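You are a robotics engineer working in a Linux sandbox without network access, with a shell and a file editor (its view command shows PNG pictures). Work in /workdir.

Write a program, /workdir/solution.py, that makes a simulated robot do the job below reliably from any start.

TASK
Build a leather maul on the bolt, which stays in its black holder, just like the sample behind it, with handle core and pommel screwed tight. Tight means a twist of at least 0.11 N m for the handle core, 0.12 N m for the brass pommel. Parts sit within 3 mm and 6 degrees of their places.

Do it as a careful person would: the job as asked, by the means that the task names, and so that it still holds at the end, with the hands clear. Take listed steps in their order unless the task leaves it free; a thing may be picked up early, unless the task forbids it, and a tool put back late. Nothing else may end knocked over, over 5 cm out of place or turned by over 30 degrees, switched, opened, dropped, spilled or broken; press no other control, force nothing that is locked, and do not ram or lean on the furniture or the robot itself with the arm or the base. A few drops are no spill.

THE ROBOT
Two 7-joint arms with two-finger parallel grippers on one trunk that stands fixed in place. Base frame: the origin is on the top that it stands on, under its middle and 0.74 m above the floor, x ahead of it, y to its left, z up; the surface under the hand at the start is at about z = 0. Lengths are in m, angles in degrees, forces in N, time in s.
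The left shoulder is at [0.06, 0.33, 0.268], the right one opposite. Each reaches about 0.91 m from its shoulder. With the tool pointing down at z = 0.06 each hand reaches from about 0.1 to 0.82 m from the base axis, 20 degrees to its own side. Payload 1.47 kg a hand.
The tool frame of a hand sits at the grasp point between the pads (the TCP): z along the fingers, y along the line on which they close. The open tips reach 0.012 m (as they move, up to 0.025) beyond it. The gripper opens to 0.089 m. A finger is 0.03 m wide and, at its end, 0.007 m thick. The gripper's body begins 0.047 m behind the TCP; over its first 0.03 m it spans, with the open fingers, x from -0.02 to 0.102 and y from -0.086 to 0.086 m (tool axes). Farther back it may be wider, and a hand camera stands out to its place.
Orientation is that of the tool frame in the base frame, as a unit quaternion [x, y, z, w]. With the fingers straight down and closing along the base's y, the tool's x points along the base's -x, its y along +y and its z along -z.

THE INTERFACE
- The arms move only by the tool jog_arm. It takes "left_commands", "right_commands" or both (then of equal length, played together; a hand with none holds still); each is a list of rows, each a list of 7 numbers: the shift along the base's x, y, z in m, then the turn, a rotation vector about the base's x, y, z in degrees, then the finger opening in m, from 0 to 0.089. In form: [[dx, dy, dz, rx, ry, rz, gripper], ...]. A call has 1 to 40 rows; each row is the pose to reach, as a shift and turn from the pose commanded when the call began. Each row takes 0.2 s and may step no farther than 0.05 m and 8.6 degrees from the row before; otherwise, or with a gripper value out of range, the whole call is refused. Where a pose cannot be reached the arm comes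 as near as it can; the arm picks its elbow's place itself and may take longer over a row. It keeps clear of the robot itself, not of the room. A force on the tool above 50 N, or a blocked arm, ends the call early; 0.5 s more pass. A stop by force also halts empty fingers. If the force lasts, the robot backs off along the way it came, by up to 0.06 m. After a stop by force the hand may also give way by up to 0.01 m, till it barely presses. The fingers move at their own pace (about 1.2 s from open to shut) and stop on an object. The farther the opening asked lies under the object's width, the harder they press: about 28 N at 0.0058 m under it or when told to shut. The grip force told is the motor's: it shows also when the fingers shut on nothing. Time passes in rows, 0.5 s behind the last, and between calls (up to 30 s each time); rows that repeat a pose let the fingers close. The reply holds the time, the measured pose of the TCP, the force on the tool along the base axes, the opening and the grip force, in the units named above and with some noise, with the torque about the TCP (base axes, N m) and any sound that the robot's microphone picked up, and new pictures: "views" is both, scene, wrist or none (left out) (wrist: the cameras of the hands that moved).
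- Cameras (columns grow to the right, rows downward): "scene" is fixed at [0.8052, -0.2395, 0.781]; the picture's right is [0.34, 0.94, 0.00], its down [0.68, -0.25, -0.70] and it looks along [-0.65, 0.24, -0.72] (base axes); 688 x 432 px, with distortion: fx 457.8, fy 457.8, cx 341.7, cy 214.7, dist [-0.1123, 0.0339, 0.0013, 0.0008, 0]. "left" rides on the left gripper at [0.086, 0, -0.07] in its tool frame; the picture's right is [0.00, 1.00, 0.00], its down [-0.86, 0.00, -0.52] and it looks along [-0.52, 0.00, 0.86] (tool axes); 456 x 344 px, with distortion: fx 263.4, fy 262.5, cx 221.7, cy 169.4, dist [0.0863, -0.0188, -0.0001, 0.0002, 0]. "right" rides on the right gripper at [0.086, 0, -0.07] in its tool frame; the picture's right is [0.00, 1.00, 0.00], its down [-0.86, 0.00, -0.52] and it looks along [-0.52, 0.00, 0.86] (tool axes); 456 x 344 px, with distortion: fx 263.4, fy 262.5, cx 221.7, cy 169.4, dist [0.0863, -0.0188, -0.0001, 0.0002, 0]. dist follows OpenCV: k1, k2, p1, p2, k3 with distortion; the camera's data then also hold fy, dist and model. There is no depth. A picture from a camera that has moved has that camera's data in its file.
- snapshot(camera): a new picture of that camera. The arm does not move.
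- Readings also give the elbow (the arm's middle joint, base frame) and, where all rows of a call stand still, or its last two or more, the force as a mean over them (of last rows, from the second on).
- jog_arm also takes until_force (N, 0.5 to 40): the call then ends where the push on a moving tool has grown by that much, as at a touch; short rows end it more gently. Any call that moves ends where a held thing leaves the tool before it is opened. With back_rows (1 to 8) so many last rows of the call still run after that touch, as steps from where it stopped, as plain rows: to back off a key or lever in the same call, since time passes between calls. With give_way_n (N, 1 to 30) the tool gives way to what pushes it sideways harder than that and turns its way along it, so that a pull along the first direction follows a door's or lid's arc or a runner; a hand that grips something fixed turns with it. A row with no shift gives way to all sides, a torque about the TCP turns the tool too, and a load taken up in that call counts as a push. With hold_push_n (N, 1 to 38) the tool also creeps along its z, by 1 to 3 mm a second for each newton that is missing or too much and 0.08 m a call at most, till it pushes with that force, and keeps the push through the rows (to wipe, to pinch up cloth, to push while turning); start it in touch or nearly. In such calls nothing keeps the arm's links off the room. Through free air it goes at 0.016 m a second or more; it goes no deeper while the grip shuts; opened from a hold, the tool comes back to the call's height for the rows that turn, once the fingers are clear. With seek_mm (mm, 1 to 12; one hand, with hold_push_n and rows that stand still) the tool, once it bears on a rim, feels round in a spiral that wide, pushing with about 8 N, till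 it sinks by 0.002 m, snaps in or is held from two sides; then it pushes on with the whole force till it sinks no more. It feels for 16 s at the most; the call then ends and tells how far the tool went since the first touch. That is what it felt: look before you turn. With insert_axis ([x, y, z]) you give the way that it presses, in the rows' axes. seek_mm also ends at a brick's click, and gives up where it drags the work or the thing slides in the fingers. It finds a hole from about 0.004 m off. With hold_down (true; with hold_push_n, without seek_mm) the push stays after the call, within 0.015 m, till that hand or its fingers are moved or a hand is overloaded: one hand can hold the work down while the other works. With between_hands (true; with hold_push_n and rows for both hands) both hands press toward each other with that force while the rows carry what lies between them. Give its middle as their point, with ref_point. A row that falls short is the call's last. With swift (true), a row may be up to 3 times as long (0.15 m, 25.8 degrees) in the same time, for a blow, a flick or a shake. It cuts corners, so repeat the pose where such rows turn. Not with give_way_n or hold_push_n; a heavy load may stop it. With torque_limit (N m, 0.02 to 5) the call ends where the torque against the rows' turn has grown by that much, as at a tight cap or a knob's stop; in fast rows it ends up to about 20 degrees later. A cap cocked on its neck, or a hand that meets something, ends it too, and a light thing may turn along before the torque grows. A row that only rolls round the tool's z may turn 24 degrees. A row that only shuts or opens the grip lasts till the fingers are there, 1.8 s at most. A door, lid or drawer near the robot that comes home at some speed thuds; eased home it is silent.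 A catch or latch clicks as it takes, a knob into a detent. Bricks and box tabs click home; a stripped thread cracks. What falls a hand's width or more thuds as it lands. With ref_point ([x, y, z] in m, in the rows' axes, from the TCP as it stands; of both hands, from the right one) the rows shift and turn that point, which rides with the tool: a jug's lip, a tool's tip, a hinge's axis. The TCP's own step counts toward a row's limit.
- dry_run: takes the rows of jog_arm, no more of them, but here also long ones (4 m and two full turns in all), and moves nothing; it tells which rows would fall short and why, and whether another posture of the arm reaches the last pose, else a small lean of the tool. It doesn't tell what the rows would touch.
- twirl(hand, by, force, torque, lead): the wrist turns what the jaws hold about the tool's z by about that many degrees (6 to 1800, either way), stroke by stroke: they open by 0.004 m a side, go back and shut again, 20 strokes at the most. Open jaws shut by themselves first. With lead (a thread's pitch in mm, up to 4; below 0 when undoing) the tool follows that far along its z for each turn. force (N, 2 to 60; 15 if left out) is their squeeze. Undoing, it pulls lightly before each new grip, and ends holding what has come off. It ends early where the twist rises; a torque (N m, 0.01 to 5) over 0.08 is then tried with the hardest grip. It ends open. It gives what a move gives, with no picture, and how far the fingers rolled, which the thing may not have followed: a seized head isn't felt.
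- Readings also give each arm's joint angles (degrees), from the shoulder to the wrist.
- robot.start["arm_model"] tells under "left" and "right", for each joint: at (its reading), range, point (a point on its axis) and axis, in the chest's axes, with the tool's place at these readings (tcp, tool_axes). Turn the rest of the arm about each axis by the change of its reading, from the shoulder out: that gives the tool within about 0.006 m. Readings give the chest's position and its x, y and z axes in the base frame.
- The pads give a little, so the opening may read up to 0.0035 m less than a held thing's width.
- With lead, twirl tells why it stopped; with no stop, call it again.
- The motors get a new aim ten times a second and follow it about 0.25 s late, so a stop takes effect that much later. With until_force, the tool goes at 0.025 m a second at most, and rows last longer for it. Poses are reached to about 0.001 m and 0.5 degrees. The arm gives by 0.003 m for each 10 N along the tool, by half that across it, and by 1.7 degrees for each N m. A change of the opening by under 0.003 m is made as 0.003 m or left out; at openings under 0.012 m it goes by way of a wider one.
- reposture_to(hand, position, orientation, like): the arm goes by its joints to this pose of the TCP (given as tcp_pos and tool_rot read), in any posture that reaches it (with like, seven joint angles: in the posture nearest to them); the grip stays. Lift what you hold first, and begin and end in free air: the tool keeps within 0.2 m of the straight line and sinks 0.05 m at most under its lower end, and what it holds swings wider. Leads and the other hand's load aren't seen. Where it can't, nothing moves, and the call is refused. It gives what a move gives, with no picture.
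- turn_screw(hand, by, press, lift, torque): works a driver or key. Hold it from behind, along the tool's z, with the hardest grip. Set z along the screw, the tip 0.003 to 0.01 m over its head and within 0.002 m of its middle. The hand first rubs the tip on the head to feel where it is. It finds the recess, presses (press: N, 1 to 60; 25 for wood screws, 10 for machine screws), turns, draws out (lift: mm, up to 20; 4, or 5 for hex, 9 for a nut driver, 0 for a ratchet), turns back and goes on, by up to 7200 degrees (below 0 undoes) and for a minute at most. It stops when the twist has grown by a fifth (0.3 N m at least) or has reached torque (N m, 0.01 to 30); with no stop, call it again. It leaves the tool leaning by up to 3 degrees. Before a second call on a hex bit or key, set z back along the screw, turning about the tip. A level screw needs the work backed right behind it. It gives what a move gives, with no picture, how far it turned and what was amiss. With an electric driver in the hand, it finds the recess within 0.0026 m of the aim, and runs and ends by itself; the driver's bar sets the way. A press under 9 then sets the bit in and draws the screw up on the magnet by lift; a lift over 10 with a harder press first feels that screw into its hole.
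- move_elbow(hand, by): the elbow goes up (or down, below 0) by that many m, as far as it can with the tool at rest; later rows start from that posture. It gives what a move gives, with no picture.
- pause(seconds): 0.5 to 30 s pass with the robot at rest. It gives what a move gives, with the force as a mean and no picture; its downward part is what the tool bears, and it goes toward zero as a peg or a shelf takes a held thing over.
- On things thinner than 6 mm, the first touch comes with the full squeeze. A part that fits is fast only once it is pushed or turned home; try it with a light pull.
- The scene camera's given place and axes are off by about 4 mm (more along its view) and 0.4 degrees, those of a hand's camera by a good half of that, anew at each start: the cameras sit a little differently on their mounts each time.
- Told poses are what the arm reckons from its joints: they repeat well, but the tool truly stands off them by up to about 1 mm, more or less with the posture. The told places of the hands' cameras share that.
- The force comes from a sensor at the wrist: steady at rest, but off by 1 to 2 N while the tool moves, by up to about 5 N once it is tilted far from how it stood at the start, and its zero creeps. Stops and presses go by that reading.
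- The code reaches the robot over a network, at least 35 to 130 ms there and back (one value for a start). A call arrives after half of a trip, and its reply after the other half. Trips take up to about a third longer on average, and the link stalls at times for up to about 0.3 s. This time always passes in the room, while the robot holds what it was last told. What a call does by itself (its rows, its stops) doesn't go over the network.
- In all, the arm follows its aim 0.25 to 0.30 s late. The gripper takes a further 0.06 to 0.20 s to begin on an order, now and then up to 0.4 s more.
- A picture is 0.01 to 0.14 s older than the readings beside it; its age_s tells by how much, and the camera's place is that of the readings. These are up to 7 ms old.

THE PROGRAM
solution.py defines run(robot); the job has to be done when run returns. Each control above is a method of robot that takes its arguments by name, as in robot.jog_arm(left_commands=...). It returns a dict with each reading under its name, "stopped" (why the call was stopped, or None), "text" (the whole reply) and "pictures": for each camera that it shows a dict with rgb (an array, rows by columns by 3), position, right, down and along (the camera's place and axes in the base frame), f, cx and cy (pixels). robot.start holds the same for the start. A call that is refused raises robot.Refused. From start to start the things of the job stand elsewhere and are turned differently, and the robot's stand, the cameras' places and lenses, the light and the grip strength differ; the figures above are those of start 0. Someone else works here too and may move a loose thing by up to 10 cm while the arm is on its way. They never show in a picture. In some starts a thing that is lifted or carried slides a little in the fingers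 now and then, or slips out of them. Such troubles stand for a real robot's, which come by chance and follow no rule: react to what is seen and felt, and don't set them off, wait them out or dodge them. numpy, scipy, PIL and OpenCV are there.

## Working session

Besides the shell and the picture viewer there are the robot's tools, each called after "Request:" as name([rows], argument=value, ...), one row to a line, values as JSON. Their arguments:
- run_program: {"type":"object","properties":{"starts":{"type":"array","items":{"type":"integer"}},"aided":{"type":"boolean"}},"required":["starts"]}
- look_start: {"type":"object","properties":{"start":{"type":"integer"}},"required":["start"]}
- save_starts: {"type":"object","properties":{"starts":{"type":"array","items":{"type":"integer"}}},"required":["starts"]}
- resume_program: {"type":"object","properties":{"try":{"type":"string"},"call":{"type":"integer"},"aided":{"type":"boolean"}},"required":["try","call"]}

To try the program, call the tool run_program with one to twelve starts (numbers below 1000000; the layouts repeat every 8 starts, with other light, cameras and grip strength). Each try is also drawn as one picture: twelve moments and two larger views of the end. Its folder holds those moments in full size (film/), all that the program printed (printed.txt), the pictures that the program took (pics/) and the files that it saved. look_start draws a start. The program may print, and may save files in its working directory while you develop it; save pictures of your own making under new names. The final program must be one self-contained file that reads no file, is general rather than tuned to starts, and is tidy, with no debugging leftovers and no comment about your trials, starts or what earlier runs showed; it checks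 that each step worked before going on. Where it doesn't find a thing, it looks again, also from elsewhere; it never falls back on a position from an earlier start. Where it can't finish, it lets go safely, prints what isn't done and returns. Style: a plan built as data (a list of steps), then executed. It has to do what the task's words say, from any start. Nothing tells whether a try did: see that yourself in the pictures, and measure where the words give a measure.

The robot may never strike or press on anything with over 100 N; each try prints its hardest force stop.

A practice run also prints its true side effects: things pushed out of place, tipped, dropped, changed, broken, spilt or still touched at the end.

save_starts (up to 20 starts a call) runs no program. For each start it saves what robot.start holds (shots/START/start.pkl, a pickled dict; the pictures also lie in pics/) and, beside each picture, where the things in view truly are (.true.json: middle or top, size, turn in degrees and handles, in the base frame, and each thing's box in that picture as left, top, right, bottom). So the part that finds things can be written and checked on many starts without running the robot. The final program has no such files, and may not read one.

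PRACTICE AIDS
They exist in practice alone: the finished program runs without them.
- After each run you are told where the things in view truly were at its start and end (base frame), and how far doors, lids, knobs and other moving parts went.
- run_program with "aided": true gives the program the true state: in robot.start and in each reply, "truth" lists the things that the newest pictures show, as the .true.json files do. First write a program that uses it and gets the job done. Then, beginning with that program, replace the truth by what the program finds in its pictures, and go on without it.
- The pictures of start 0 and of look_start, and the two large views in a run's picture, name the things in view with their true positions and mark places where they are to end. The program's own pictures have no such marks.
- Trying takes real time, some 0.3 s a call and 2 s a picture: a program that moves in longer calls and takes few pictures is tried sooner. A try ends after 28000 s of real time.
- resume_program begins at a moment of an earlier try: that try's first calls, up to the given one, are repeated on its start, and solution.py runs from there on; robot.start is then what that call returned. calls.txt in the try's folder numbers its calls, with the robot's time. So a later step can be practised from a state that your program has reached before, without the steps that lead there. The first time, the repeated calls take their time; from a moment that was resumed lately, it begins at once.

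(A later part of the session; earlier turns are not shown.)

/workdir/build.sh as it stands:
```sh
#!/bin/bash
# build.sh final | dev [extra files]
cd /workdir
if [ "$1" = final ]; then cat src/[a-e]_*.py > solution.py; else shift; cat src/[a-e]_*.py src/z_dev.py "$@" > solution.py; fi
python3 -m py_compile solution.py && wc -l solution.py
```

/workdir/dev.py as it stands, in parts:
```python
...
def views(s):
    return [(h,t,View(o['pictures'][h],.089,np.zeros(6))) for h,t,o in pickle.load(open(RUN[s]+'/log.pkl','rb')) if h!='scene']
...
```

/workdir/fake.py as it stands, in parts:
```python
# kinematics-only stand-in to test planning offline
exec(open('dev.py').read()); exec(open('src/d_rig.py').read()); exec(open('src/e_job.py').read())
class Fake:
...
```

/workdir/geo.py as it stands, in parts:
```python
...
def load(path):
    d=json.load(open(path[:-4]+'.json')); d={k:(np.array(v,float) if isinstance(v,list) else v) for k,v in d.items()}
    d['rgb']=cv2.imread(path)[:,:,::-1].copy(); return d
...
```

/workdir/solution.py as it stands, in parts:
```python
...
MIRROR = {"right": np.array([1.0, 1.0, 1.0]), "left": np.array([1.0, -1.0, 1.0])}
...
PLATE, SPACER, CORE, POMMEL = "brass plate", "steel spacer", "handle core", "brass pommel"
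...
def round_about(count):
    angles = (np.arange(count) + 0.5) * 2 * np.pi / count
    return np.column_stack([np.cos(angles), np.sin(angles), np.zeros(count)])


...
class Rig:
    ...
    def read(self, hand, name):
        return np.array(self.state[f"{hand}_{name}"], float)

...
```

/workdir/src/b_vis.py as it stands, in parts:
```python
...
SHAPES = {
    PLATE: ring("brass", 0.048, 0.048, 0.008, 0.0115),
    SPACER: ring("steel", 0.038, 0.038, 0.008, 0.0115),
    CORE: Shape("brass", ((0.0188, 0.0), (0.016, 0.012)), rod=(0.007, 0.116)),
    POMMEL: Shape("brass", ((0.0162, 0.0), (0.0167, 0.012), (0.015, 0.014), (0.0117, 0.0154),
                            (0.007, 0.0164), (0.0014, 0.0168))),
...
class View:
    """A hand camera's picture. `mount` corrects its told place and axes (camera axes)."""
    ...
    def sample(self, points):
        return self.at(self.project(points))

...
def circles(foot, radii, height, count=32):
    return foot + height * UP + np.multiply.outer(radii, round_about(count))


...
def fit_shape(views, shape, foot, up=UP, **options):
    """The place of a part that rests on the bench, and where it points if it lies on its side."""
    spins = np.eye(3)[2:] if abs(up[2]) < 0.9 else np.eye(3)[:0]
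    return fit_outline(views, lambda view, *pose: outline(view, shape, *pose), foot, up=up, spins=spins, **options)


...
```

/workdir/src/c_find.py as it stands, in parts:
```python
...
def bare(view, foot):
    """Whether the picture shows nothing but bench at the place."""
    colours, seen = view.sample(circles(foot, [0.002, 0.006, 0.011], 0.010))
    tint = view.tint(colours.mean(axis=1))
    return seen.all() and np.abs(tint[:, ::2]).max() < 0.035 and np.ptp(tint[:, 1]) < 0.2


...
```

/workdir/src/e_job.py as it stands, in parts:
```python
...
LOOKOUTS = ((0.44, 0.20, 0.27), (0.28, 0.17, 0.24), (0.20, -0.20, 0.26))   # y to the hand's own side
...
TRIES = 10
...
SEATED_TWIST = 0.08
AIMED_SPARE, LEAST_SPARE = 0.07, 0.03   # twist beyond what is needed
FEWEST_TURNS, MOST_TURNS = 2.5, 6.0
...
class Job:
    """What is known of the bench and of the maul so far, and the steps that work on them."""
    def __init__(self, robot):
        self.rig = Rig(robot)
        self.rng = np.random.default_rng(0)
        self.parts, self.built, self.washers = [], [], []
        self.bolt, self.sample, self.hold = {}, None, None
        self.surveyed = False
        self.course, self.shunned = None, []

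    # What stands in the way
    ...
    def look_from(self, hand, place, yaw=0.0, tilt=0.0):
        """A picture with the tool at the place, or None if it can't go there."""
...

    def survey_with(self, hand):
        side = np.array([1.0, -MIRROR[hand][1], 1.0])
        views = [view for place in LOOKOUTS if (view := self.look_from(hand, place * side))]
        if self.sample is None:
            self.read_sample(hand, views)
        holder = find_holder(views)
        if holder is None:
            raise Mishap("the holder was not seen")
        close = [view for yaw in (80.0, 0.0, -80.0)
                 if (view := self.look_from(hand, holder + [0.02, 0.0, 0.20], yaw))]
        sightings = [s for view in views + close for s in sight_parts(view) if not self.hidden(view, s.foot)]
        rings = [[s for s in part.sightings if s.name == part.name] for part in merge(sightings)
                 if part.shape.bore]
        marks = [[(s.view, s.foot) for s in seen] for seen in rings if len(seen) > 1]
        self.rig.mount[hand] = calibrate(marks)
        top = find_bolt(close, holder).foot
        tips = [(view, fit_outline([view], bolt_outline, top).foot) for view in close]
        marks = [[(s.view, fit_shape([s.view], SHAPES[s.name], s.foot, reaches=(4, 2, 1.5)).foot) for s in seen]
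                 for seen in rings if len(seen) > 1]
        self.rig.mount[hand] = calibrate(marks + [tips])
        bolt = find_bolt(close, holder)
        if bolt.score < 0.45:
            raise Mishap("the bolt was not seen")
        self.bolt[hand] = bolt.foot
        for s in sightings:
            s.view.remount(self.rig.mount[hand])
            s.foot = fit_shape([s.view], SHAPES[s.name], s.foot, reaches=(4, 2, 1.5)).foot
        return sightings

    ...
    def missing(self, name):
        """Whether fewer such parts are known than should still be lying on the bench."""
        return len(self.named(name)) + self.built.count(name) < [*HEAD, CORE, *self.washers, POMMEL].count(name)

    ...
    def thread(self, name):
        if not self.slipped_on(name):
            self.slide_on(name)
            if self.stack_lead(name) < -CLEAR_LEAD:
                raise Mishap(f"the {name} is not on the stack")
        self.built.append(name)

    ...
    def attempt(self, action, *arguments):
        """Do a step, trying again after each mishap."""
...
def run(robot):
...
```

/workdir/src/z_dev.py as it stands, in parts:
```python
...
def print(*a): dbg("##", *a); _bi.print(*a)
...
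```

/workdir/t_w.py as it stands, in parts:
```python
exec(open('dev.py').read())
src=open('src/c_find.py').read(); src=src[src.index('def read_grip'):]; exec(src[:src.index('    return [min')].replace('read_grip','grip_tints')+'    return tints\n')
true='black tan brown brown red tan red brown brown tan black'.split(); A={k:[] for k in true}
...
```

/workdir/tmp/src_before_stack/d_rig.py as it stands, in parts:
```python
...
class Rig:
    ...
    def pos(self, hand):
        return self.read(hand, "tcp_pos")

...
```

```bash
cd /workdir && for s in 47 50; do awk '/===== tighten handle/{c++} c==1' runs/036_start$s/dbg.txt | awk '/===== thread/{exit} 1' | grep -v "     >" | tail -38 | cut -c1-150 | sed 's/{.*//' | awk '/twist/{printf " %s\n",$0;next}{printf "\n%s",$0}' | grep -v '^$'; echo; done
```

```text
270 604.1 repos r [389.2 -31.6 286.7] [140 -50 -87 100 -10  89 -70] F [ 0.2  1.2 -0.5] T [-120   60  110] g 68.1/0 
271 605.7 repos r [328.7 -19.6 265.1] [144 -80 -91 103   0  93 -94] F [-0.3  2.9 -0.6] T [-60  60 400] g 68.1/0 
272 607.6 repos r [328.8 -19.5 137.8] [ 148  -78 -108  102   -2   89 -110] F [-0.5  2.8 -0.5] T [-70  60 370] g 68.1/0 
273 610.6 jog_a r [286.6  -3.5 130.3] [ 147  -79 -108  111   -3   82 -110] F [-0.4  2.6 -0.7] T [-50  80 340] g 68.1/0 
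274 612.3 jog_a r [286.9  -3.5 130.3] [ 147  -79 -108  111   -3   82 -110] F [-0.4  2.8 -0.6] T [-60  70 360] g 68.1/0    twist 391
275 614.1 jog_a r [286.8  -3.8 130.3] [ 147  -79 -108  111   -3   82 -110] F [-0.5  2.1 -0.5] T [-50  50 340] g 34.3/28 
276 614.9 jog_a r [286.7  -3.7 130.2] [ 147  -79 -108  111   -3   82 -110] F [-0.5  0.5  8.8] T [-120  210  370] g 34.3/28 
277 616.5 jog_a r [286.1  -3.7 130.3] [ 145  -79 -108  113   -2   80 -109] F [-0.4  1.2  8.8] T [-20 260 420] g 34.3/28    twist 431
278 618.1 jog_a r [286.1  -3.9 130.3] [ 144  -78 -107  115   -2   77 -109] F [-0.6  0.4  9.4] T [-30 280 450] g 34.1/28    twist 452
279 619.6 jog_a r [286.1  -4.7 130.3] [ 142  -78 -107  117   -2   75 -109] F [-0.6  0.4  9.3] T [ 10 290 480] g 34.1/28    twist 481
280 621.3 jog_a r [285.8  -4.8 130.3] [ 141  -77 -108  119   -1   73 -110] F [-0.5  0.2  9.2] T [ 20 250 460] g 34.1/28    twist 460
281 622.9 jog_a r [285.4  -5.8 130.2] [ 139  -77 -107  121    0   71 -110] F [-0.4  0.   9.6] T [-10 230 390] g 34.1/28    twist 388
282 624.5 jog_a r [285.2  -5.9 130.3] [ 138  -77 -107  122    0   69 -110] F [-0.4  0.6  9.4] T [ 90 200 430] g 34.1/28    twist 433
283 626.0 jog_a r [285.   -6.6 130.4] [ 136  -77 -107  124    0   67 -110] F [-0.7  0.   9.8] T [-50 260 450] g 34.1/28    twist 445
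284 627.7 jog_a r [284.7  -6.8 130.5] [ 134  -77 -107  126    1   64 -110] F [-0.9 -0.4  9.6] T [-60 280 480] g 34.1/28    twist 470
285 629.3 jog_a r [284.6  -6.9 130.5] [ 133  -77 -107  128    1   62 -109] F [-1.9 -0.9  9.3] T [-40 310 460] g 34.1/28    twist 438
286 630.9 jog_a r [284.3  -7.1 130.4] [ 131  -76 -107  130    1   60 -110] F [-1.4 -1.1  9.4] T [ 10 200 430] g 34.1/28    twist 410
287 632.5 jog_a r [283.8  -7.3 130.6] [ 130  -76 -107  132    1   58 -109] F [-2.  -0.4  9.4] T [ 50 260 380] g 34.1/28    twist 362
288 634.1 jog_a r [283.7  -7.5 130.7] [ 129  -76 -107  134    2   56 -109] F [-2.  -0.5  9.4] T [ 90 240 370] g 34.1/28    twist 350
289 634.9 jog_a r [283.7  -7.9 130.9] [ 128  -76 -106  134    2   55 -109] F [-2.   2.6  2. ] T [ 90 130 300] g 34.1/28 
290 636.4 jog_a r [284.4  -7.5 129.9] [ 128  -76 -106  134    2   55 -109] F [-1.1  1.7 -0.9] T [40 60 80] g 68.1/0 
291 638.0 jog_a r [284.5  -7.5 129.9] [ 128  -76 -106  134    2   55 -109] F [-1.   1.8 -0.8] T [30 60 90] g 68.1/0    twist 99
292 639.6 jog_a r [327.9 -19.9 138.1] [ 148  -79 -107  103   -3   89 -109] F [-0.6  2.9 -0.5] T [-60  60 370] g 68.1/0 
293 641.6 repos r [328.8 -19.  264.3] [144 -80 -91 103   0  93 -94] F [-0.6  2.7 -0.5] T [-50  60 350] g 68.1/0 

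262 565.7 repos l [349.6  -0.9 243.1] [148 -51 -92 104 -11  86 -73] F [-2.2 -1.  -2.3] T [ 40 -40 -40] g 68.0/0 
263 567.9 repos l [280.4  15.5 265.2] [144 -79 -90 110   0  91 -94] F [-3.6 -3.9 -5.3] T [-110  660 -430] g 68.0/0 
264 569.0 repos l [280.5  15.3 137.2] [ 149  -77 -108  109   -2   87 -111] F [-3.1 -3.8 -5.3] T [-110  660 -440] g 68.0/0 
265 572.0 jog_a l [237.    3.6 129.8] [ 148  -77 -108  118   -2   80 -110] F [-3.2 -3.8 -5.4] T [-120  680 -420] g 68.0/0 
266 573.7 jog_a l [237.    3.7 129.9] [ 148  -77 -108  118   -2   80 -110] F [-3.2 -4.  -5.5] T [-120  690 -460] g 68.0/0    twist -497
267 575.5 jog_a l [237.1   3.7 129.7] [ 148  -77 -108  118   -2   80 -110] F [-2.8 -3.8 -5.5] T [-130  690 -460] g 35.2/28 
268 576.3 jog_a l [237.1   3.5 129.7] [ 148  -77 -108  117   -2   80 -110] F [-2.7 -2.4  4.5] T [ -10  770 -460] g 35.2/28 
269 578.0 jog_a l [237.2   3.3 129.7] [ 149  -77 -108  116   -3   81 -111] F [-3.1 -4.1  4.1] T [-160  830 -400] g 35.2/29    twist -441
270 579.6 jog_a l [237.1   2.9 130.2] [ 151  -77 -108  114   -3   83 -111] F [-2.9 -4.5  4.5] T [-110  790 -450] g 35.2/28    twist -496
271 581.2 jog_a l [237.2   2.4 130.2] [ 153  -78 -108  112   -4   86 -111] F [-2.9 -2.7  4.6] T [ -90  770 -340] g 35.2/28    twist -367
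272 582.8 jog_a l [237.    2.3 129.9] [ 154  -78 -108  111   -4   87 -111] F [-4.  -4.5  3.8] T [ -90  790 -370] g 34.7/28    twist -416
273 584.4 jog_a l [236.3   1.8 130.1] [ 156  -78 -108  109   -4   90 -111] F [-4.5 -4.   4.1] T [  30  820 -500] g 34.7/28    twist -539
274 586.0 jog_a l [236.    1.6 130.1] [ 158  -79 -108  107   -5   92 -111] F [-5.1 -4.1  4.5] T [  90  780 -530] g 34.4/28    twist -570
275 587.6 jog_a l [236.    1.  130.2] [ 159  -79 -108  105   -5   94 -111] F [-5.9 -3.1  5. ] T [ 120  830 -460] g 34.4/28    twist -492
276 589.2 jog_a l [235.7   0.7 130.3] [ 161  -79 -108  104   -6   95 -112] F [-6.1 -3.1  5.1] T [ 200  800 -510] g 33.9/28    twist -543
277 590.8 jog_a l [236.    0.3 130.2] [ 162  -80 -108  102   -6   97 -112] F [-6.1 -2.3  6.8] T [ 290  850 -510] g 33.9/28    twist -538
278 592.4 jog_a l [236.2  -0.1 130.2] [ 164  -80 -108  100   -6   99 -112] F [-5.6 -2.4  7.5] T [ 300  760 -480] g 33.9/28    twist -512
279 594.0 jog_a l [235.8  -0.8 130.4] [ 166  -80 -108   98   -6  101 -112] F [-6.1 -2.9  6.5] T [ 160  840 -500] g 33.9/28    twist -541
280 595.6 jog_a l [235.6  -1.3 130.4] [ 168  -80 -109   96   -7  103 -113] F [-4.3 -2.4  8.1] T [ 220  720 -510] g 33.9/28    twist -544
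281 596.5 jog_a l [235.9  -1.  130.6] [ 168  -80 -108   96   -7  103 -113] F [-5.5 -5.2 -1.5] T [ 110  650 -580] g 33.9/28 
282 598.5 jog_a l [235.7  -1.  130.6] [ 168  -80 -108   96   -7  103 -113] F [-2.5 -4.6 -4.3] T [ 200  540 -730] g 67.2/0 
283 600.1 jog_a l [235.7  -0.9 130.6] [ 168  -80 -108   96   -7  103 -113] F [-2.5 -4.5 -4.2] T [ 200  520 -720] g 67.2/0    twist -770
284 601.7 jog_a l [280.   15.9 133.8] [ 149  -78 -108  109   -3   87 -110] F [-3.4 -3.7 -5.5] T [-120  680 -410] g 67.2/0 
285 602.9 repos l [280.   15.7 265.4] [144 -80 -90 110   0  91 -94] F [-3.2 -3.8 -5.1] T [-110  640 -430] g 67.2/0 
```

```bash
cd /workdir && python3 sumry.py 036_start43 | cut -c1-150; grep -h "  parts\|  found" runs/036_start43/dbg.txt | cut -c1-900; grep -h "=== search" runs/036_*/dbg.txt; python3 - <<'EOF'
import cv2,numpy as np
print(cv2.imread('/workdir/runs/036_start40/film.png').shape)
EOF
```

```text
# 036_start43

brass p@45: G(215,-314)l t0 c20 s0 a-0.5 a-0.3 L0.99 
58 mm r@66: G(320,-258)l t0 c20 s0 a-0.2 a0.0 L0.57 
54 mm r@87: a0.2 L-0.49 
54 mm r@92: G(96,-7)r t-20 c16 G(270,-220)l t0 c20 s0 a0.0 a-0.3 L0.54 
50 mm r@149: G(125,-232)l t-10 c19 G(270,-220)l t0 c20 s0 a-0.3 a0.9 L0.55 
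46 mm r@187: G(352,-141)l t0 c20 s0 a-0.2 a0.8 L0.40 
42 mm r@206: G(216,-130)l t0 c20 s0 a0.1 a1.1 L0.41 
steel s@225: G(416,-186)l t0 c20 s1 a0.0 a0.9 L0.39 
handle @246: G(59,-138)l t0 c20 s1 a0.2 tw480.0 tw480.0 tw283.0! tw2.0! 
handle @268: TW115 TW169 TW143 TW235 TW250 TW264 TW253 TW242 TW242 TW199 TW180 TW238 TW232 TW104 
black w@299: 
black w@299: G(338,104)r t0 c20 s0 a-0.1 a0.0 L0.26 
tan was@330: G(372,16)r t0 c20 s0 a-0.2 a0.0 L0.52 
brown w@349: G(416,76)r t0 c20 s0 a-0.3 a0.1 L0.34 
brown w@367: G(167,200)r t0 c20 <<er, or something near it, is not where it was>> 
brown w@369: G(163,203)r t0 c20 s0 a-0.6 a0.0 L0.33 
red was@387: G(294,286)r t0 c20 s0 a-0.5 a-0.1 L0.59 
tan was@407: G(109,131)r t0 c20 s0 a0.0 a0.5 L0.44 
red was@427: G(221,94)l t0 c13 s0 a-0.3 a0.8 L0.67 
brown w@454: G(362,300)l t0 c20 s1 a0.1 a0.8 L0.37 
brown w@474: G(178,307)r t-10 c16 G(200,220)r t0 c20 s0 a-0.0 a0.9 L0.29 
tan was@517: G(76,192)r t0 c11 s0 a0.1 a0.8 L0.37 
black w@539: G(370,167)r t0 c20 s0 a0.1 a0.8 L0.49 
brass p@559: G(78,251)l t-40 c5 G(160,180)r t0 c20 s1 a-0.5 tw480.0 tw480.0 tw257.0! tw2.0! 
brass p@614: TW10 TW50 TW120 TW90 TW30 TW30 TW190 TW270 TW20 
inspect@633: <<The maul is built.>>
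  parts 46 mm rawhide disc 352 -141 w2.9; tan washer 76 192 w2.2; tan washer 109 131 w4.0; 58 mm rawhide disc 320 -258 w2.9; 54 mm rawhide disc 96 -7 w5.6; 50 mm rawhide disc 125 -231 w5.1; 42 mm rawhide disc 216 -129 w5.8; tan washer 371 16 w4.1; red washer 220 94 w4.7; red washer 294 285 w2.3; brass plate 215 -313 w3.1; brown washer 361 299 w1.2; steel spacer 416 -186 w0.7; brown washer 162 202 w2.4; brass pommel 76 251 w3.9; brown washer 178 306 w2.2; handle core 59 -138 w2.3; black washer 337 104 w2.7; brown washer 416 75 w1.1
  found [('54 mm rawhide disc', [96.0, -7.0, 0.0], [0.0, 0.0, 1.0])]
  found [('black washer', [370.0, 166.0, 0.0], [0.0, 0.0, 1.0]), ('black washer', [338.0, 104.0, 0.0], [0.0, 0.0, 1.0])]
===== search 50 mm rawhide disc after call 130 real 514
===== search 54 mm rawhide disc after call 92 real 395
===== search black washer after call 299 real 1516
===== search 54 mm rawhide disc after call 116 real 487
===== search 50 mm rawhide disc after call 149 real 608
===== search 58 mm rawhide disc after call 77 real 352
===== search 54 mm rawhide disc after call 92 real 388
===== search black washer after call 295 real 1439
(1000, 1280, 3)
```

View /workdir/runs/036_start43/film.png

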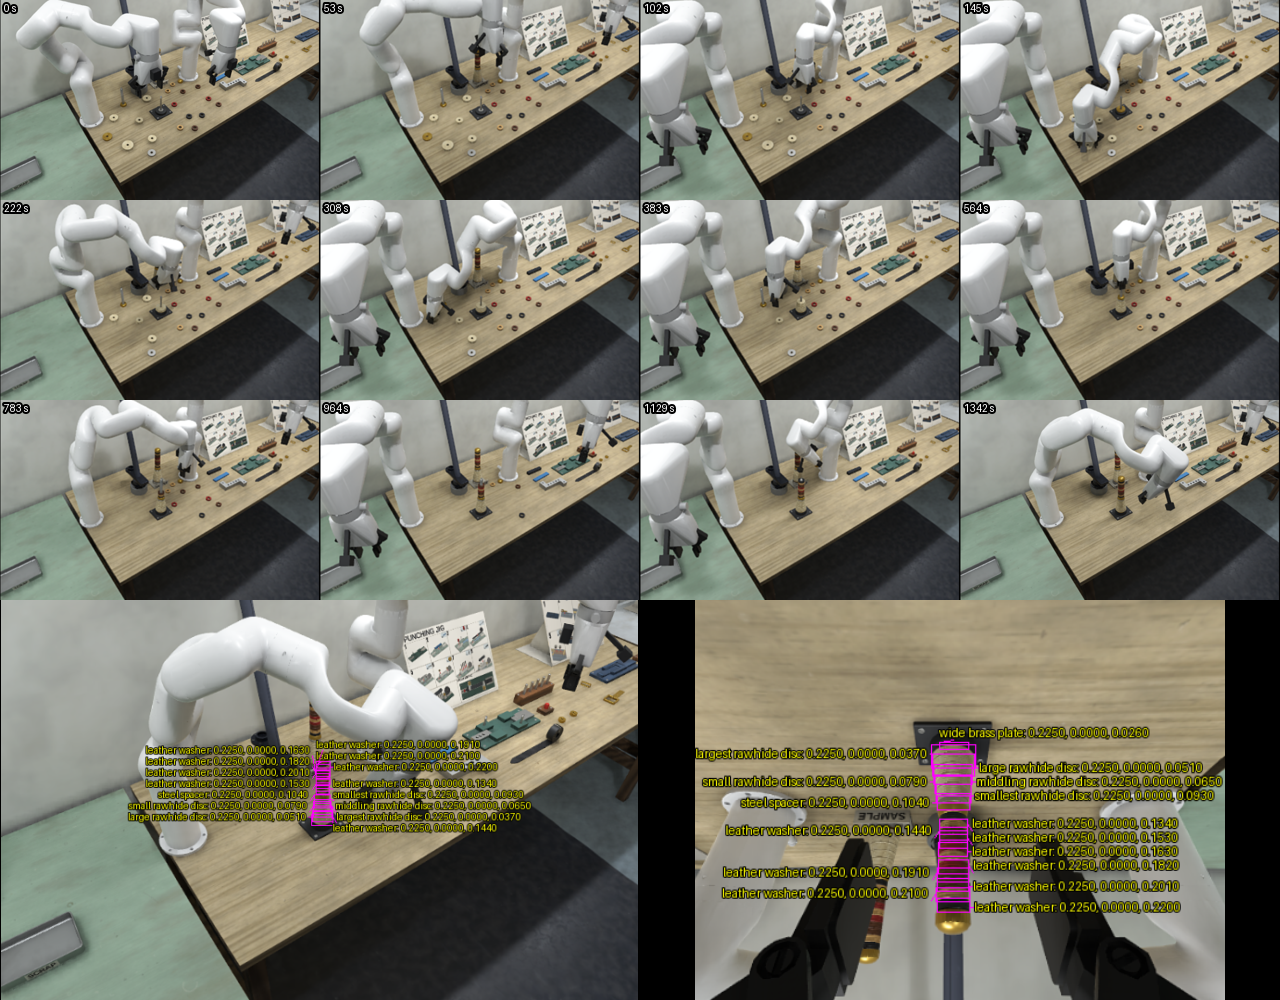

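```bash
cd /workdir && cat > t_ba.py <<'EOF'
from t_st import *
def f(run):
    V=pickle.load(open(f'{run}/views.pkl','rb')); out=[]
    for v in V:
        if v['by'] not in('take','look_from') or not v['parts']: continue
        view=View(v['pic'],v['gap'],v['mount'],v['wood'])
        for n,foot in v['parts']:
            if not view.sample(circles(foot,[0.002,0.006,0.011],0.01))[1].all(): continue
            out.append((run[5:],v['n'],n,np.linalg.norm(foot-view.pos)/view.pos[2],bare(view,foot),fit_shape([view],SHAPES[n],foot).score))
    return out
with Pool(4) as p: R=sum(p.map(f,sorted(glob.glob('runs/036_*')+glob.glob('runs/027_*'))),[])
print(len(R))
for r in R:
    if r[4]: print(r[0],r[1],r[2],'ratio %.2f fit %.2f'%(r[3],r[5]))
EOF
python3 t_ba.py
```

```text
1617
027_start35 69 54 mm rawhide disc ratio 2.09 fit 0.79
036_start40 276 tan washer ratio 1.62 fit 0.33
036_start43 70 54 mm rawhide disc ratio 2.07 fit 0.71
036_start51 70 54 mm rawhide disc ratio 2.09 fit 0.66
```

```bash
cd /workdir && python3 - <<'EOF'
def sub(path, old, new):
    s=open(path).read(); assert s.count(old)==1,(path,old,s.count(old)); open(path,'w').write(s.replace(old,new))
sub('src/c_find.py','''    """Whether the picture shows nothing but bench at the place."""
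    colours, seen = view.sample(circles(foot, [0.002, 0.006, 0.011], 0.010))
    tint = view.tint(colours.mean(axis=1))
    return seen.all() and np.abs''','''    """Whether the picture shows nothing but bench at the place, from steeply enough to look into a bore."""
    colours, seen = view.sample(circles(foot, [0.002, 0.006, 0.011], 0.010))
    tint, steep = view.tint(colours.mean(axis=1)), np.linalg.norm(foot - view.pos) < 1.5 * view.pos[2]
    return steep and seen.all() and np.abs''')
sub('src/e_job.py','AIMED_SPARE, LEAST_SPARE = 0.07, 0.03','AIMED_SPARE, LEAST_SPARE = 0.09, 0.03')
EOF
./build.sh final; awk 'length>120{print FILENAME":"FNR": "length}' solution.py; sed -n '/# Building/,$p' solution.py
```

```text
1761 solution.py
    # Building

    def on_axis(self, hand, height):
        return self.bolt[hand] * [1, 1, 0] + height * UP

    def hover(self, hand, offset, roll=None):
        """Bring the tool's point `offset` above the rod."""
        place = self.on_axis(hand, self.rod_top() + HOVER)
        reach = self.reach(hand, place, offset, 0, (0.0, 0.0), self.tool_spheres(hand), roll=roll)
        if reach is None:
            raise Failed("the bolt is out of reach")
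        self.travel(reach)
        return reach

    def over_rod(self, name, roll=None):
        """Bring the named part just above the rod; tells the tool's height for a foot at z = 0."""
        self.fetch(name)
        rig, hold = self.rig, self.hold
        reach = self.hover(hold.hand, hold.foot, roll)
        self.check_hold()
        if slide_between(hold.seen, rig.look(hold.hand), hold.shape, hold.foot) > MOST_SLIDE:
            hold.seen = None
            raise Mishap(f"the {name} has slid in the fingers")
        rig.move(hold.hand, reach.pos - (HOVER - 0.012) * UP, reach.axes)
        return hold.foot[2]

    def lower(self, hand, height, pace, force):
        """Go straight down, to the height or to a touch; tells how far above the height that is."""
        self.rig.move(hand, self.rig.aim[hand][0] * [1, 1, 0] + height * UP, pace=pace, until_force=force)
        return self.rig.pos(hand)[2] - height

    def withdraw(self, hand):
        reach = self.hold.foot[2] if self.hold else tip_reach(self.rig.gap(hand))
        self.rig.rise(hand, max(self.rod_top() + reach + HOVER - self.rig.aim[hand][0][2], 0.0))

    def enter(self, hand, height):
        """Go down to the height, feeling for the hole if the held part meets the rod's end."""
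        for _ in range(2):
            short = self.lower(hand, height, 0.0015, 4)
            self.check_hold()
            if short < 0.0015:
                return
            self.rig.jog(hand, np.zeros((3, 6)), hold_push_n=8, seek_mm=4)
            if self.rig.pos(hand)[2] < height + 0.0015:
                return
        self.hold.seen = None
        raise Mishap(f"the {self.hold.name} did not go over the rod")

    def slide_on(self, name):
        """Slide a part down the rod: onto the stack, or as far as the palm allows."""
        level = self.over_rod(name)
        hand, shape = self.hold.hand, self.hold.shape
        shoulder = CORE_FOOT + SHAPES[CORE].rod[1] if CORE in self.built else BOLT_TOP
        lowest = max(level + self.stack_top() - 0.001, self.rod_top() - PALM_DEPTH + 0.005)
        try:
            self.enter(hand, max(level + shoulder - 0.006, lowest + 0.002))
            if self.lower(hand, lowest, 0.004, 8) > 0.004 and self.between_fingers(hand, shape):
                self.rig.jog(hand, np.zeros((10, 6)), hold_push_n=15)
                if self.rig.pos(hand)[2] > lowest + 0.004:
                    self.hold.seen = None
                    raise Mishap(f"the {name} did not go down to its place")
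            self.let_go()
        finally:
            self.withdraw(hand)

    def stack_lead(self, name):
        """How much better the hovering hand sees the stack with the named part than without it."""
        view, top = self.rig.look(self.course.hand), self.on_axis(self.course.hand, self.stack_top())
        part, below = SHAPES[name], SHAPES[self.built[-1]] if self.built else BOSS
        return face_match(view, top + part.height * UP, part) - face_match(view, top, below)

    def slipped_on(self, name):
        """Whether a part that was lost over the rod is on the stack, after a nudge in case it hangs on the tip."""
        hand = self.course.hand
        if self.hold or not self.missing(name) or np.hypot(*(self.rig.pos(hand) - self.bolt[hand])[:2]) > 0.04:
            return False
        self.rig.set_fingers(hand, ASTRIDE_ROD)
        self.hover(hand, tip_reach(ASTRIDE_ROD) * UP)
        self.lower(hand, self.rod_top() + tip_reach(ASTRIDE_ROD) - 0.008, 0.003, 3)
        self.withdraw(hand)
        return self.stack_lead(name) > CLEAR_LEAD

    def thread(self, name):
        if not self.slipped_on(name):
            self.slide_on(name)
            if self.stack_lead(name) < -CLEAR_LEAD:
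                raise Mishap(f"the {name} is not on the stack")
        self.built.append(name)

    def thread_band(self, band):
        self.thread(self.washers[band])

    def screw(self, name):
        """Set a part on its thread and run it down to its seat."""
        self.fetch(name)
        rig, hand = self.rig, self.hold.hand
        level = self.over_rod(name, roll=-110 * MIRROR[hand][1])
        try:
            self.enter(hand, level + self.rod_top() - THREAD_ENTRY[name])
            turned = stroke = 200
            rig.jog(hand, rolls(turned, 10), hold_push_n=5, torque_limit=0.1)
            while stroke > 90 and turned < 360 * MOST_TURNS:
                stroke = rig.twirl(hand, 480, SEATED_TWIST)
                turned += stroke
            if not FEWEST_TURNS < turned / 360 < MOST_TURNS:
                self.unscrew()
                raise Mishap(f"the thread of the {name} did not take")
            self.let_go()
            self.built.append(name)
        finally:
            self.withdraw(hand)

    def tighten(self, name, needed):
        """Twist the topmost part by its brass; for the core from the side, as the fingers slip on its thin rod."""
        rig, brass = self.rig, Shape("brass", SHAPES[name].profile)
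        opening = width_of(brass) + 2.5 * PLAY
        tilt, share, yaws, press = SIDE_GRIP if SHAPES[name].rod else TOP_GRIP
        offset, lifts = hold_offset(brass, tilt, share), (0.045 * np.cos(np.radians(tilt)), 0.135)
        feet = {hand: self.on_axis(hand, self.stack_top() - brass.height + 0.001) for hand in HANDS}
        reaches = [self.reach(hand, feet[hand], offset, tilt, lifts, hand_spheres(opening), yaws=yaws)
                   for hand in HANDS]
        reach = min(filter(None, reaches), key=lambda reach: reach.cost, default=None)
        if reach is None:
            raise Failed(f"the {name} is out of reach")
        rig.set_fingers(reach.hand, opening)
        self.travel(reach)
        rig.follow(reach.hand, reach.postures[1:2])
        try:
            if rig.move(reach.hand, reach.pos, reach.axes, pace=0.004, until_force=6):
                raise Blocked(f"the fingers met something beside the {name}")
            twist = self.wring(reach.hand, brass, feet[reach.hand], press, needed + AIMED_SPARE)
        finally:
            self.back_out(reach)
        if twist < needed + LEAST_SPARE:
            raise Mishap(f"the {name} took a twist of only {twist:.2f} N m")

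    def wring(self, hand, shape, middle, press, aim):
        """Grip, swing step by step and let go; tells the hardest twist, less what the open hand reads."""
        rig, opening = self.rig, self.rig.opening[hand]
        twists = [rig.twist(hand, middle)]
        rig.set_fingers(hand, 0.0)
        if self.between_fingers(hand, shape):
            rig.rise(hand, -press)
            while len(twists) < 13 and twists[-1] - twists[0] < aim:
                twists.append(rig.twist(hand, middle, 2.0))
            rig.rise(hand, press)
        rig.set_fingers(hand, opening)
        return np.max(twists - np.linspace(twists[0], rig.twist(hand, middle), len(twists)))

    def unscrew(self):
        """Take the part off its thread again, to be set down and gripped afresh."""
        rig, hold = self.rig, self.hold
        hold.seen = None
        for _ in range(int(MOST_TURNS / 2)):
            rig.twirl(hold.hand, -720, 0.3)
            if self.between_fingers(hold.hand, hold.shape):
                break
        rig.set_fingers(hold.hand, width_of(hold.shape) - SQUEEZE)
        self.check_hold()
        if rig.move(hold.hand, rig.pos(hold.hand) + 0.008 * UP, pace=0.001, until_force=5):
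            self.let_go()
            self.built.append(hold.name)
            raise Failed(f"the {hold.name} is stuck on its thread")

    def inspect(self):
        """Look at the finished maul from the side."""
        for hand in sorted(HANDS, key=self.parked):
            x, y, _ = self.bolt[hand]
            view = self.look_from(hand, (x + 0.20, y, 0.27), tilt=-25.0)
            foot = view and find_maul(view, ((x - 0.01, x + 0.01), (y - 0.01, y + 0.01)), GRIP_FOOT)
            if foot is not None and read_grip(view, np.array([x, y, GRIP_FOOT])) == self.washers:
                return
        raise Failed("the maul does not look like the sample")

    # Keeping on

    def attempt(self, action, *arguments):
        """Do a step, trying again after each mishap."""
        self.shunned = []
        for remaining in reversed(range(TRIES)):
            try:
                return action(self, *arguments)
            except Mishap as mishap:
                if not remaining:
                    raise
                print(f"{mishap}; trying again")
                if isinstance(mishap, Blocked) and self.course:
                    self.shunned.append(self.course)

    def empty_hands(self):
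        self.check_hold()
        if self.hold:
            self.set_down()


PLAN = [
    ("find the bolt, the sample and the parts", Job.survey),
    *[(f"put on the {name}", Job.thread, name) for name in HEAD],
    (f"screw on the {CORE}", Job.screw, CORE),
    (f"tighten the {CORE}", Job.tighten, CORE, 0.11),
    *[(f"put on washer {band + 1}", Job.thread_band, band) for band in range(BANDS)],
    (f"screw on the {POMMEL}", Job.screw, POMMEL),
    (f"tighten the {POMMEL}", Job.tighten, POMMEL, 0.12),
    ("compare the maul with the sample", Job.inspect),
]


def run(robot):
    job = Job(robot)
    for index, (_, *step) in enumerate(PLAN):
        try:
            job.attempt(*step)
        except Failed as failure:
            print(f"Stopped because {failure}. Not done: {'; '.join(words for words, *_ in PLAN[index:])}.")
            break
    else:
        print("The maul is built.")
    try:
        job.attempt(Job.empty_hands)
    except Failed as failure:
        print(f"A part is still held, because {failure}.")
```

```bash
cd /workdir && python3 - <<'EOF'
def sub(path, old, new):
    s=open(path).read(); assert s.count(old)==1,(path,old,s.count(old)); open(path,'w').write(s.replace(old,new))
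E='src/e_job.py'
sub(E,'''        self.course, self.shunned = None, []
''','''        self.course, self.shunned, self.mishaps = None, [], 0
''')
sub(E,'''        self.shunned = []
        for remaining in reversed(range(TRIES)):
            try:
                return action(self, *arguments)
            except Mishap as mishap:
                if not remaining:
                    raise
''','''        self.shunned, self.mishaps = [], 0
        while True:
            try:
                return action(self, *arguments)
            except Mishap as mishap:
                self.mishaps += 1
                if self.mishaps == TRIES:
                    raise
''')
sub(E,'''    def survey_with(self, hand):
        side = np.array([1.0, -MIRROR[hand][1], 1.0])
        views = [view for place in LOOKOUTS if (view := self.look_from(hand, place * side))]
''','''    def survey_with(self, hand):
        """Find the bolt and the parts, and true up the hand's camera on them; each new try looks from elsewhere."""
        side = np.array([1.0, -MIRROR[hand][1], 1.0])
        aside = 0.04 * round_about(5)[self.mishaps % 5] * bool(self.mishaps)
        views = [view for place in LOOKOUTS if (view := self.look_from(hand, place * side + aside))]
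''')
sub(E,'holder + [0.02, 0.0, 0.20], yaw))]','holder + [0.02, 0.0, 0.20] + aside / 2, yaw))]')
sub(E,'''        hand = self.course.hand
        if self.hold or not self.missing(name) or np.hypot(*(self.rig.pos(hand) - self.bolt[hand])[:2]) > 0.04:
            return False
''','''        hand = self.course.hand
        lost = self.mishaps and not self.hold and self.missing(name)
        if not lost or np.hypot(*(self.rig.pos(hand) - self.bolt[hand])[:2]) > 0.04:
            return False
''')
sub(E,'''    def thread(self, name):
        if not''','''    def thread(self, name):
        """Put a part with a bore on the stack, and see that it is there."""
        if not''')
sub(E,'''        except Failed as failure:
            print(f"Stopped because''','''        except Exception as failure:   # whatever stopped the job, the hands are still to be emptied
            print(f"Stopped because''')
EOF
./build.sh final; awk 'length>120{print FILENAME":"FNR": "length}' solution.py
cat > tmp/e8.py <<'EOF'
def _experiment(robot):
    j = Job(robot); fh = find_holder; n = [0]
    def flaky(views):
        n[0] += 1
        return None if n[0] <= _SKIP else fh(views)
    globals()["find_holder"] = flaky
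    j.attempt(Job.survey); print(j.mishaps, len(j.parts), j.bolt)
    j.attempt(Job.thread, PLATE)
_SKIP = 2
EOF
./build.sh dev tmp/e8.py
```

```text
1766 solution.py
1872 solution.py
```

Request:
resume_program(try="036_start45", call=1)

```text
start 45: the program ran to its end; ended at 140 s after 81 calls; force stops 0; side effects: none; picture: runs/037_start45/film.png
truly, at the start (base frame, m): wide brass plate middle [0.309, -0.315, 0.004], turned 90.0 degrees; largest rawhide disc middle [0.285, -0.132, 0.007], turned 65.0 degrees; large rawhide disc middle [0.189, -0.068, 0.007], turned 110.0 degrees; middling rawhide disc middle [0.136, -0.176, 0.007], turned 86.0 degrees; small rawhide disc middle [0.463, -0.036, 0.007], turned 113.0 degrees; smallest rawhide disc middle [0.397, -0.201, 0.007], turned 55.0 degrees; steel spacer middle [0.402, -0.333, 0.004], turned 99.0 degrees; leather washer middle [0.154, 0.248, 0.005], turned 99.0 degrees; leather washer middle [0.372, 0.094, 0.005], turned 119.0 degrees; leather washer middle [0.153, 0.117, 0.005], turned 103.0 degrees; leather washer middle [0.422, 0.264, 0.005], turned 77.0 degrees; leather washer middle [0.276, 0.11, 0.005], turned 99.0 degrees; leather washer middle [0.26, 0.246, 0.005], turned 75.0 degrees; leather washer middle [0.324, 0.243, 0.005], turned 84.0 degrees; leather washer middle [0.264, 0.33, 0.005], turned 104.0 degrees; leather washer middle [0.409, 0.172, 0.005], turned 90.0 degrees
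truly, at the end (base frame, m): wide brass plate middle [0.274, 0.0, 0.026], turned 99.0 degrees; largest rawhide disc middle [0.285, -0.132, 0.007], turned 65.0 degrees; large rawhide disc middle [0.189, -0.068, 0.007], turned 110.0 degrees; middling rawhide disc middle [0.136, -0.176, 0.007], turned 86.0 degrees; small rawhide disc middle [0.463, -0.036, 0.007], turned 113.0 degrees; smallest rawhide disc middle [0.397, -0.201, 0.007], turned 55.0 degrees; steel spacer middle [0.402, -0.333, 0.004], turned 99.0 degrees; leather washer middle [0.154, 0.248, 0.005], turned 99.0 degrees; leather washer middle [0.372, 0.094, 0.005], turned 119.0 degrees; leather washer middle [0.153, 0.117, 0.005], turned 103.0 degrees; leather washer middle [0.422, 0.264, 0.005], turned 77.0 degrees; leather washer middle [0.276, 0.11, 0.005], turned 99.0 degrees; leather washer middle [0.26, 0.246, 0.005], turned 75.0 degrees; leather washer middle [0.324, 0.243, 0.005], turned 84.0 degrees; leather washer middle [0.264, 0.33, 0.005], turned 104.0 degrees; leather washer middle [0.409, 0.172, 0.005], turned 90.0 degrees
the holder was not seen; trying again
the holder was not seen; trying again
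2 20 {'right': array([ 0.3, -0. ,  0.1]), 'left': array([ 0.3, -0. ,  0.1])}
```

```bash
cd /workdir && cat build.sh && ./build.sh final && wc -l solution.py && python3 -c "import ast;ast.parse(open('solution.py').read())" && grep -n "open(\|imwrite\|pickle\|truth\|np.save\|DEBUG\|dev" solution.py | head -20
```

```text
#!/bin/bash
# build.sh final | dev [extra files]
cd /workdir
if [ "$1" = final ]; then cat src/[a-e]_*.py > solution.py; else shift; cat src/[a-e]_*.py src/z_dev.py "$@" > solution.py; fi
python3 -m py_compile solution.py && wc -l solution.py
1766 solution.py
1766 solution.py
```

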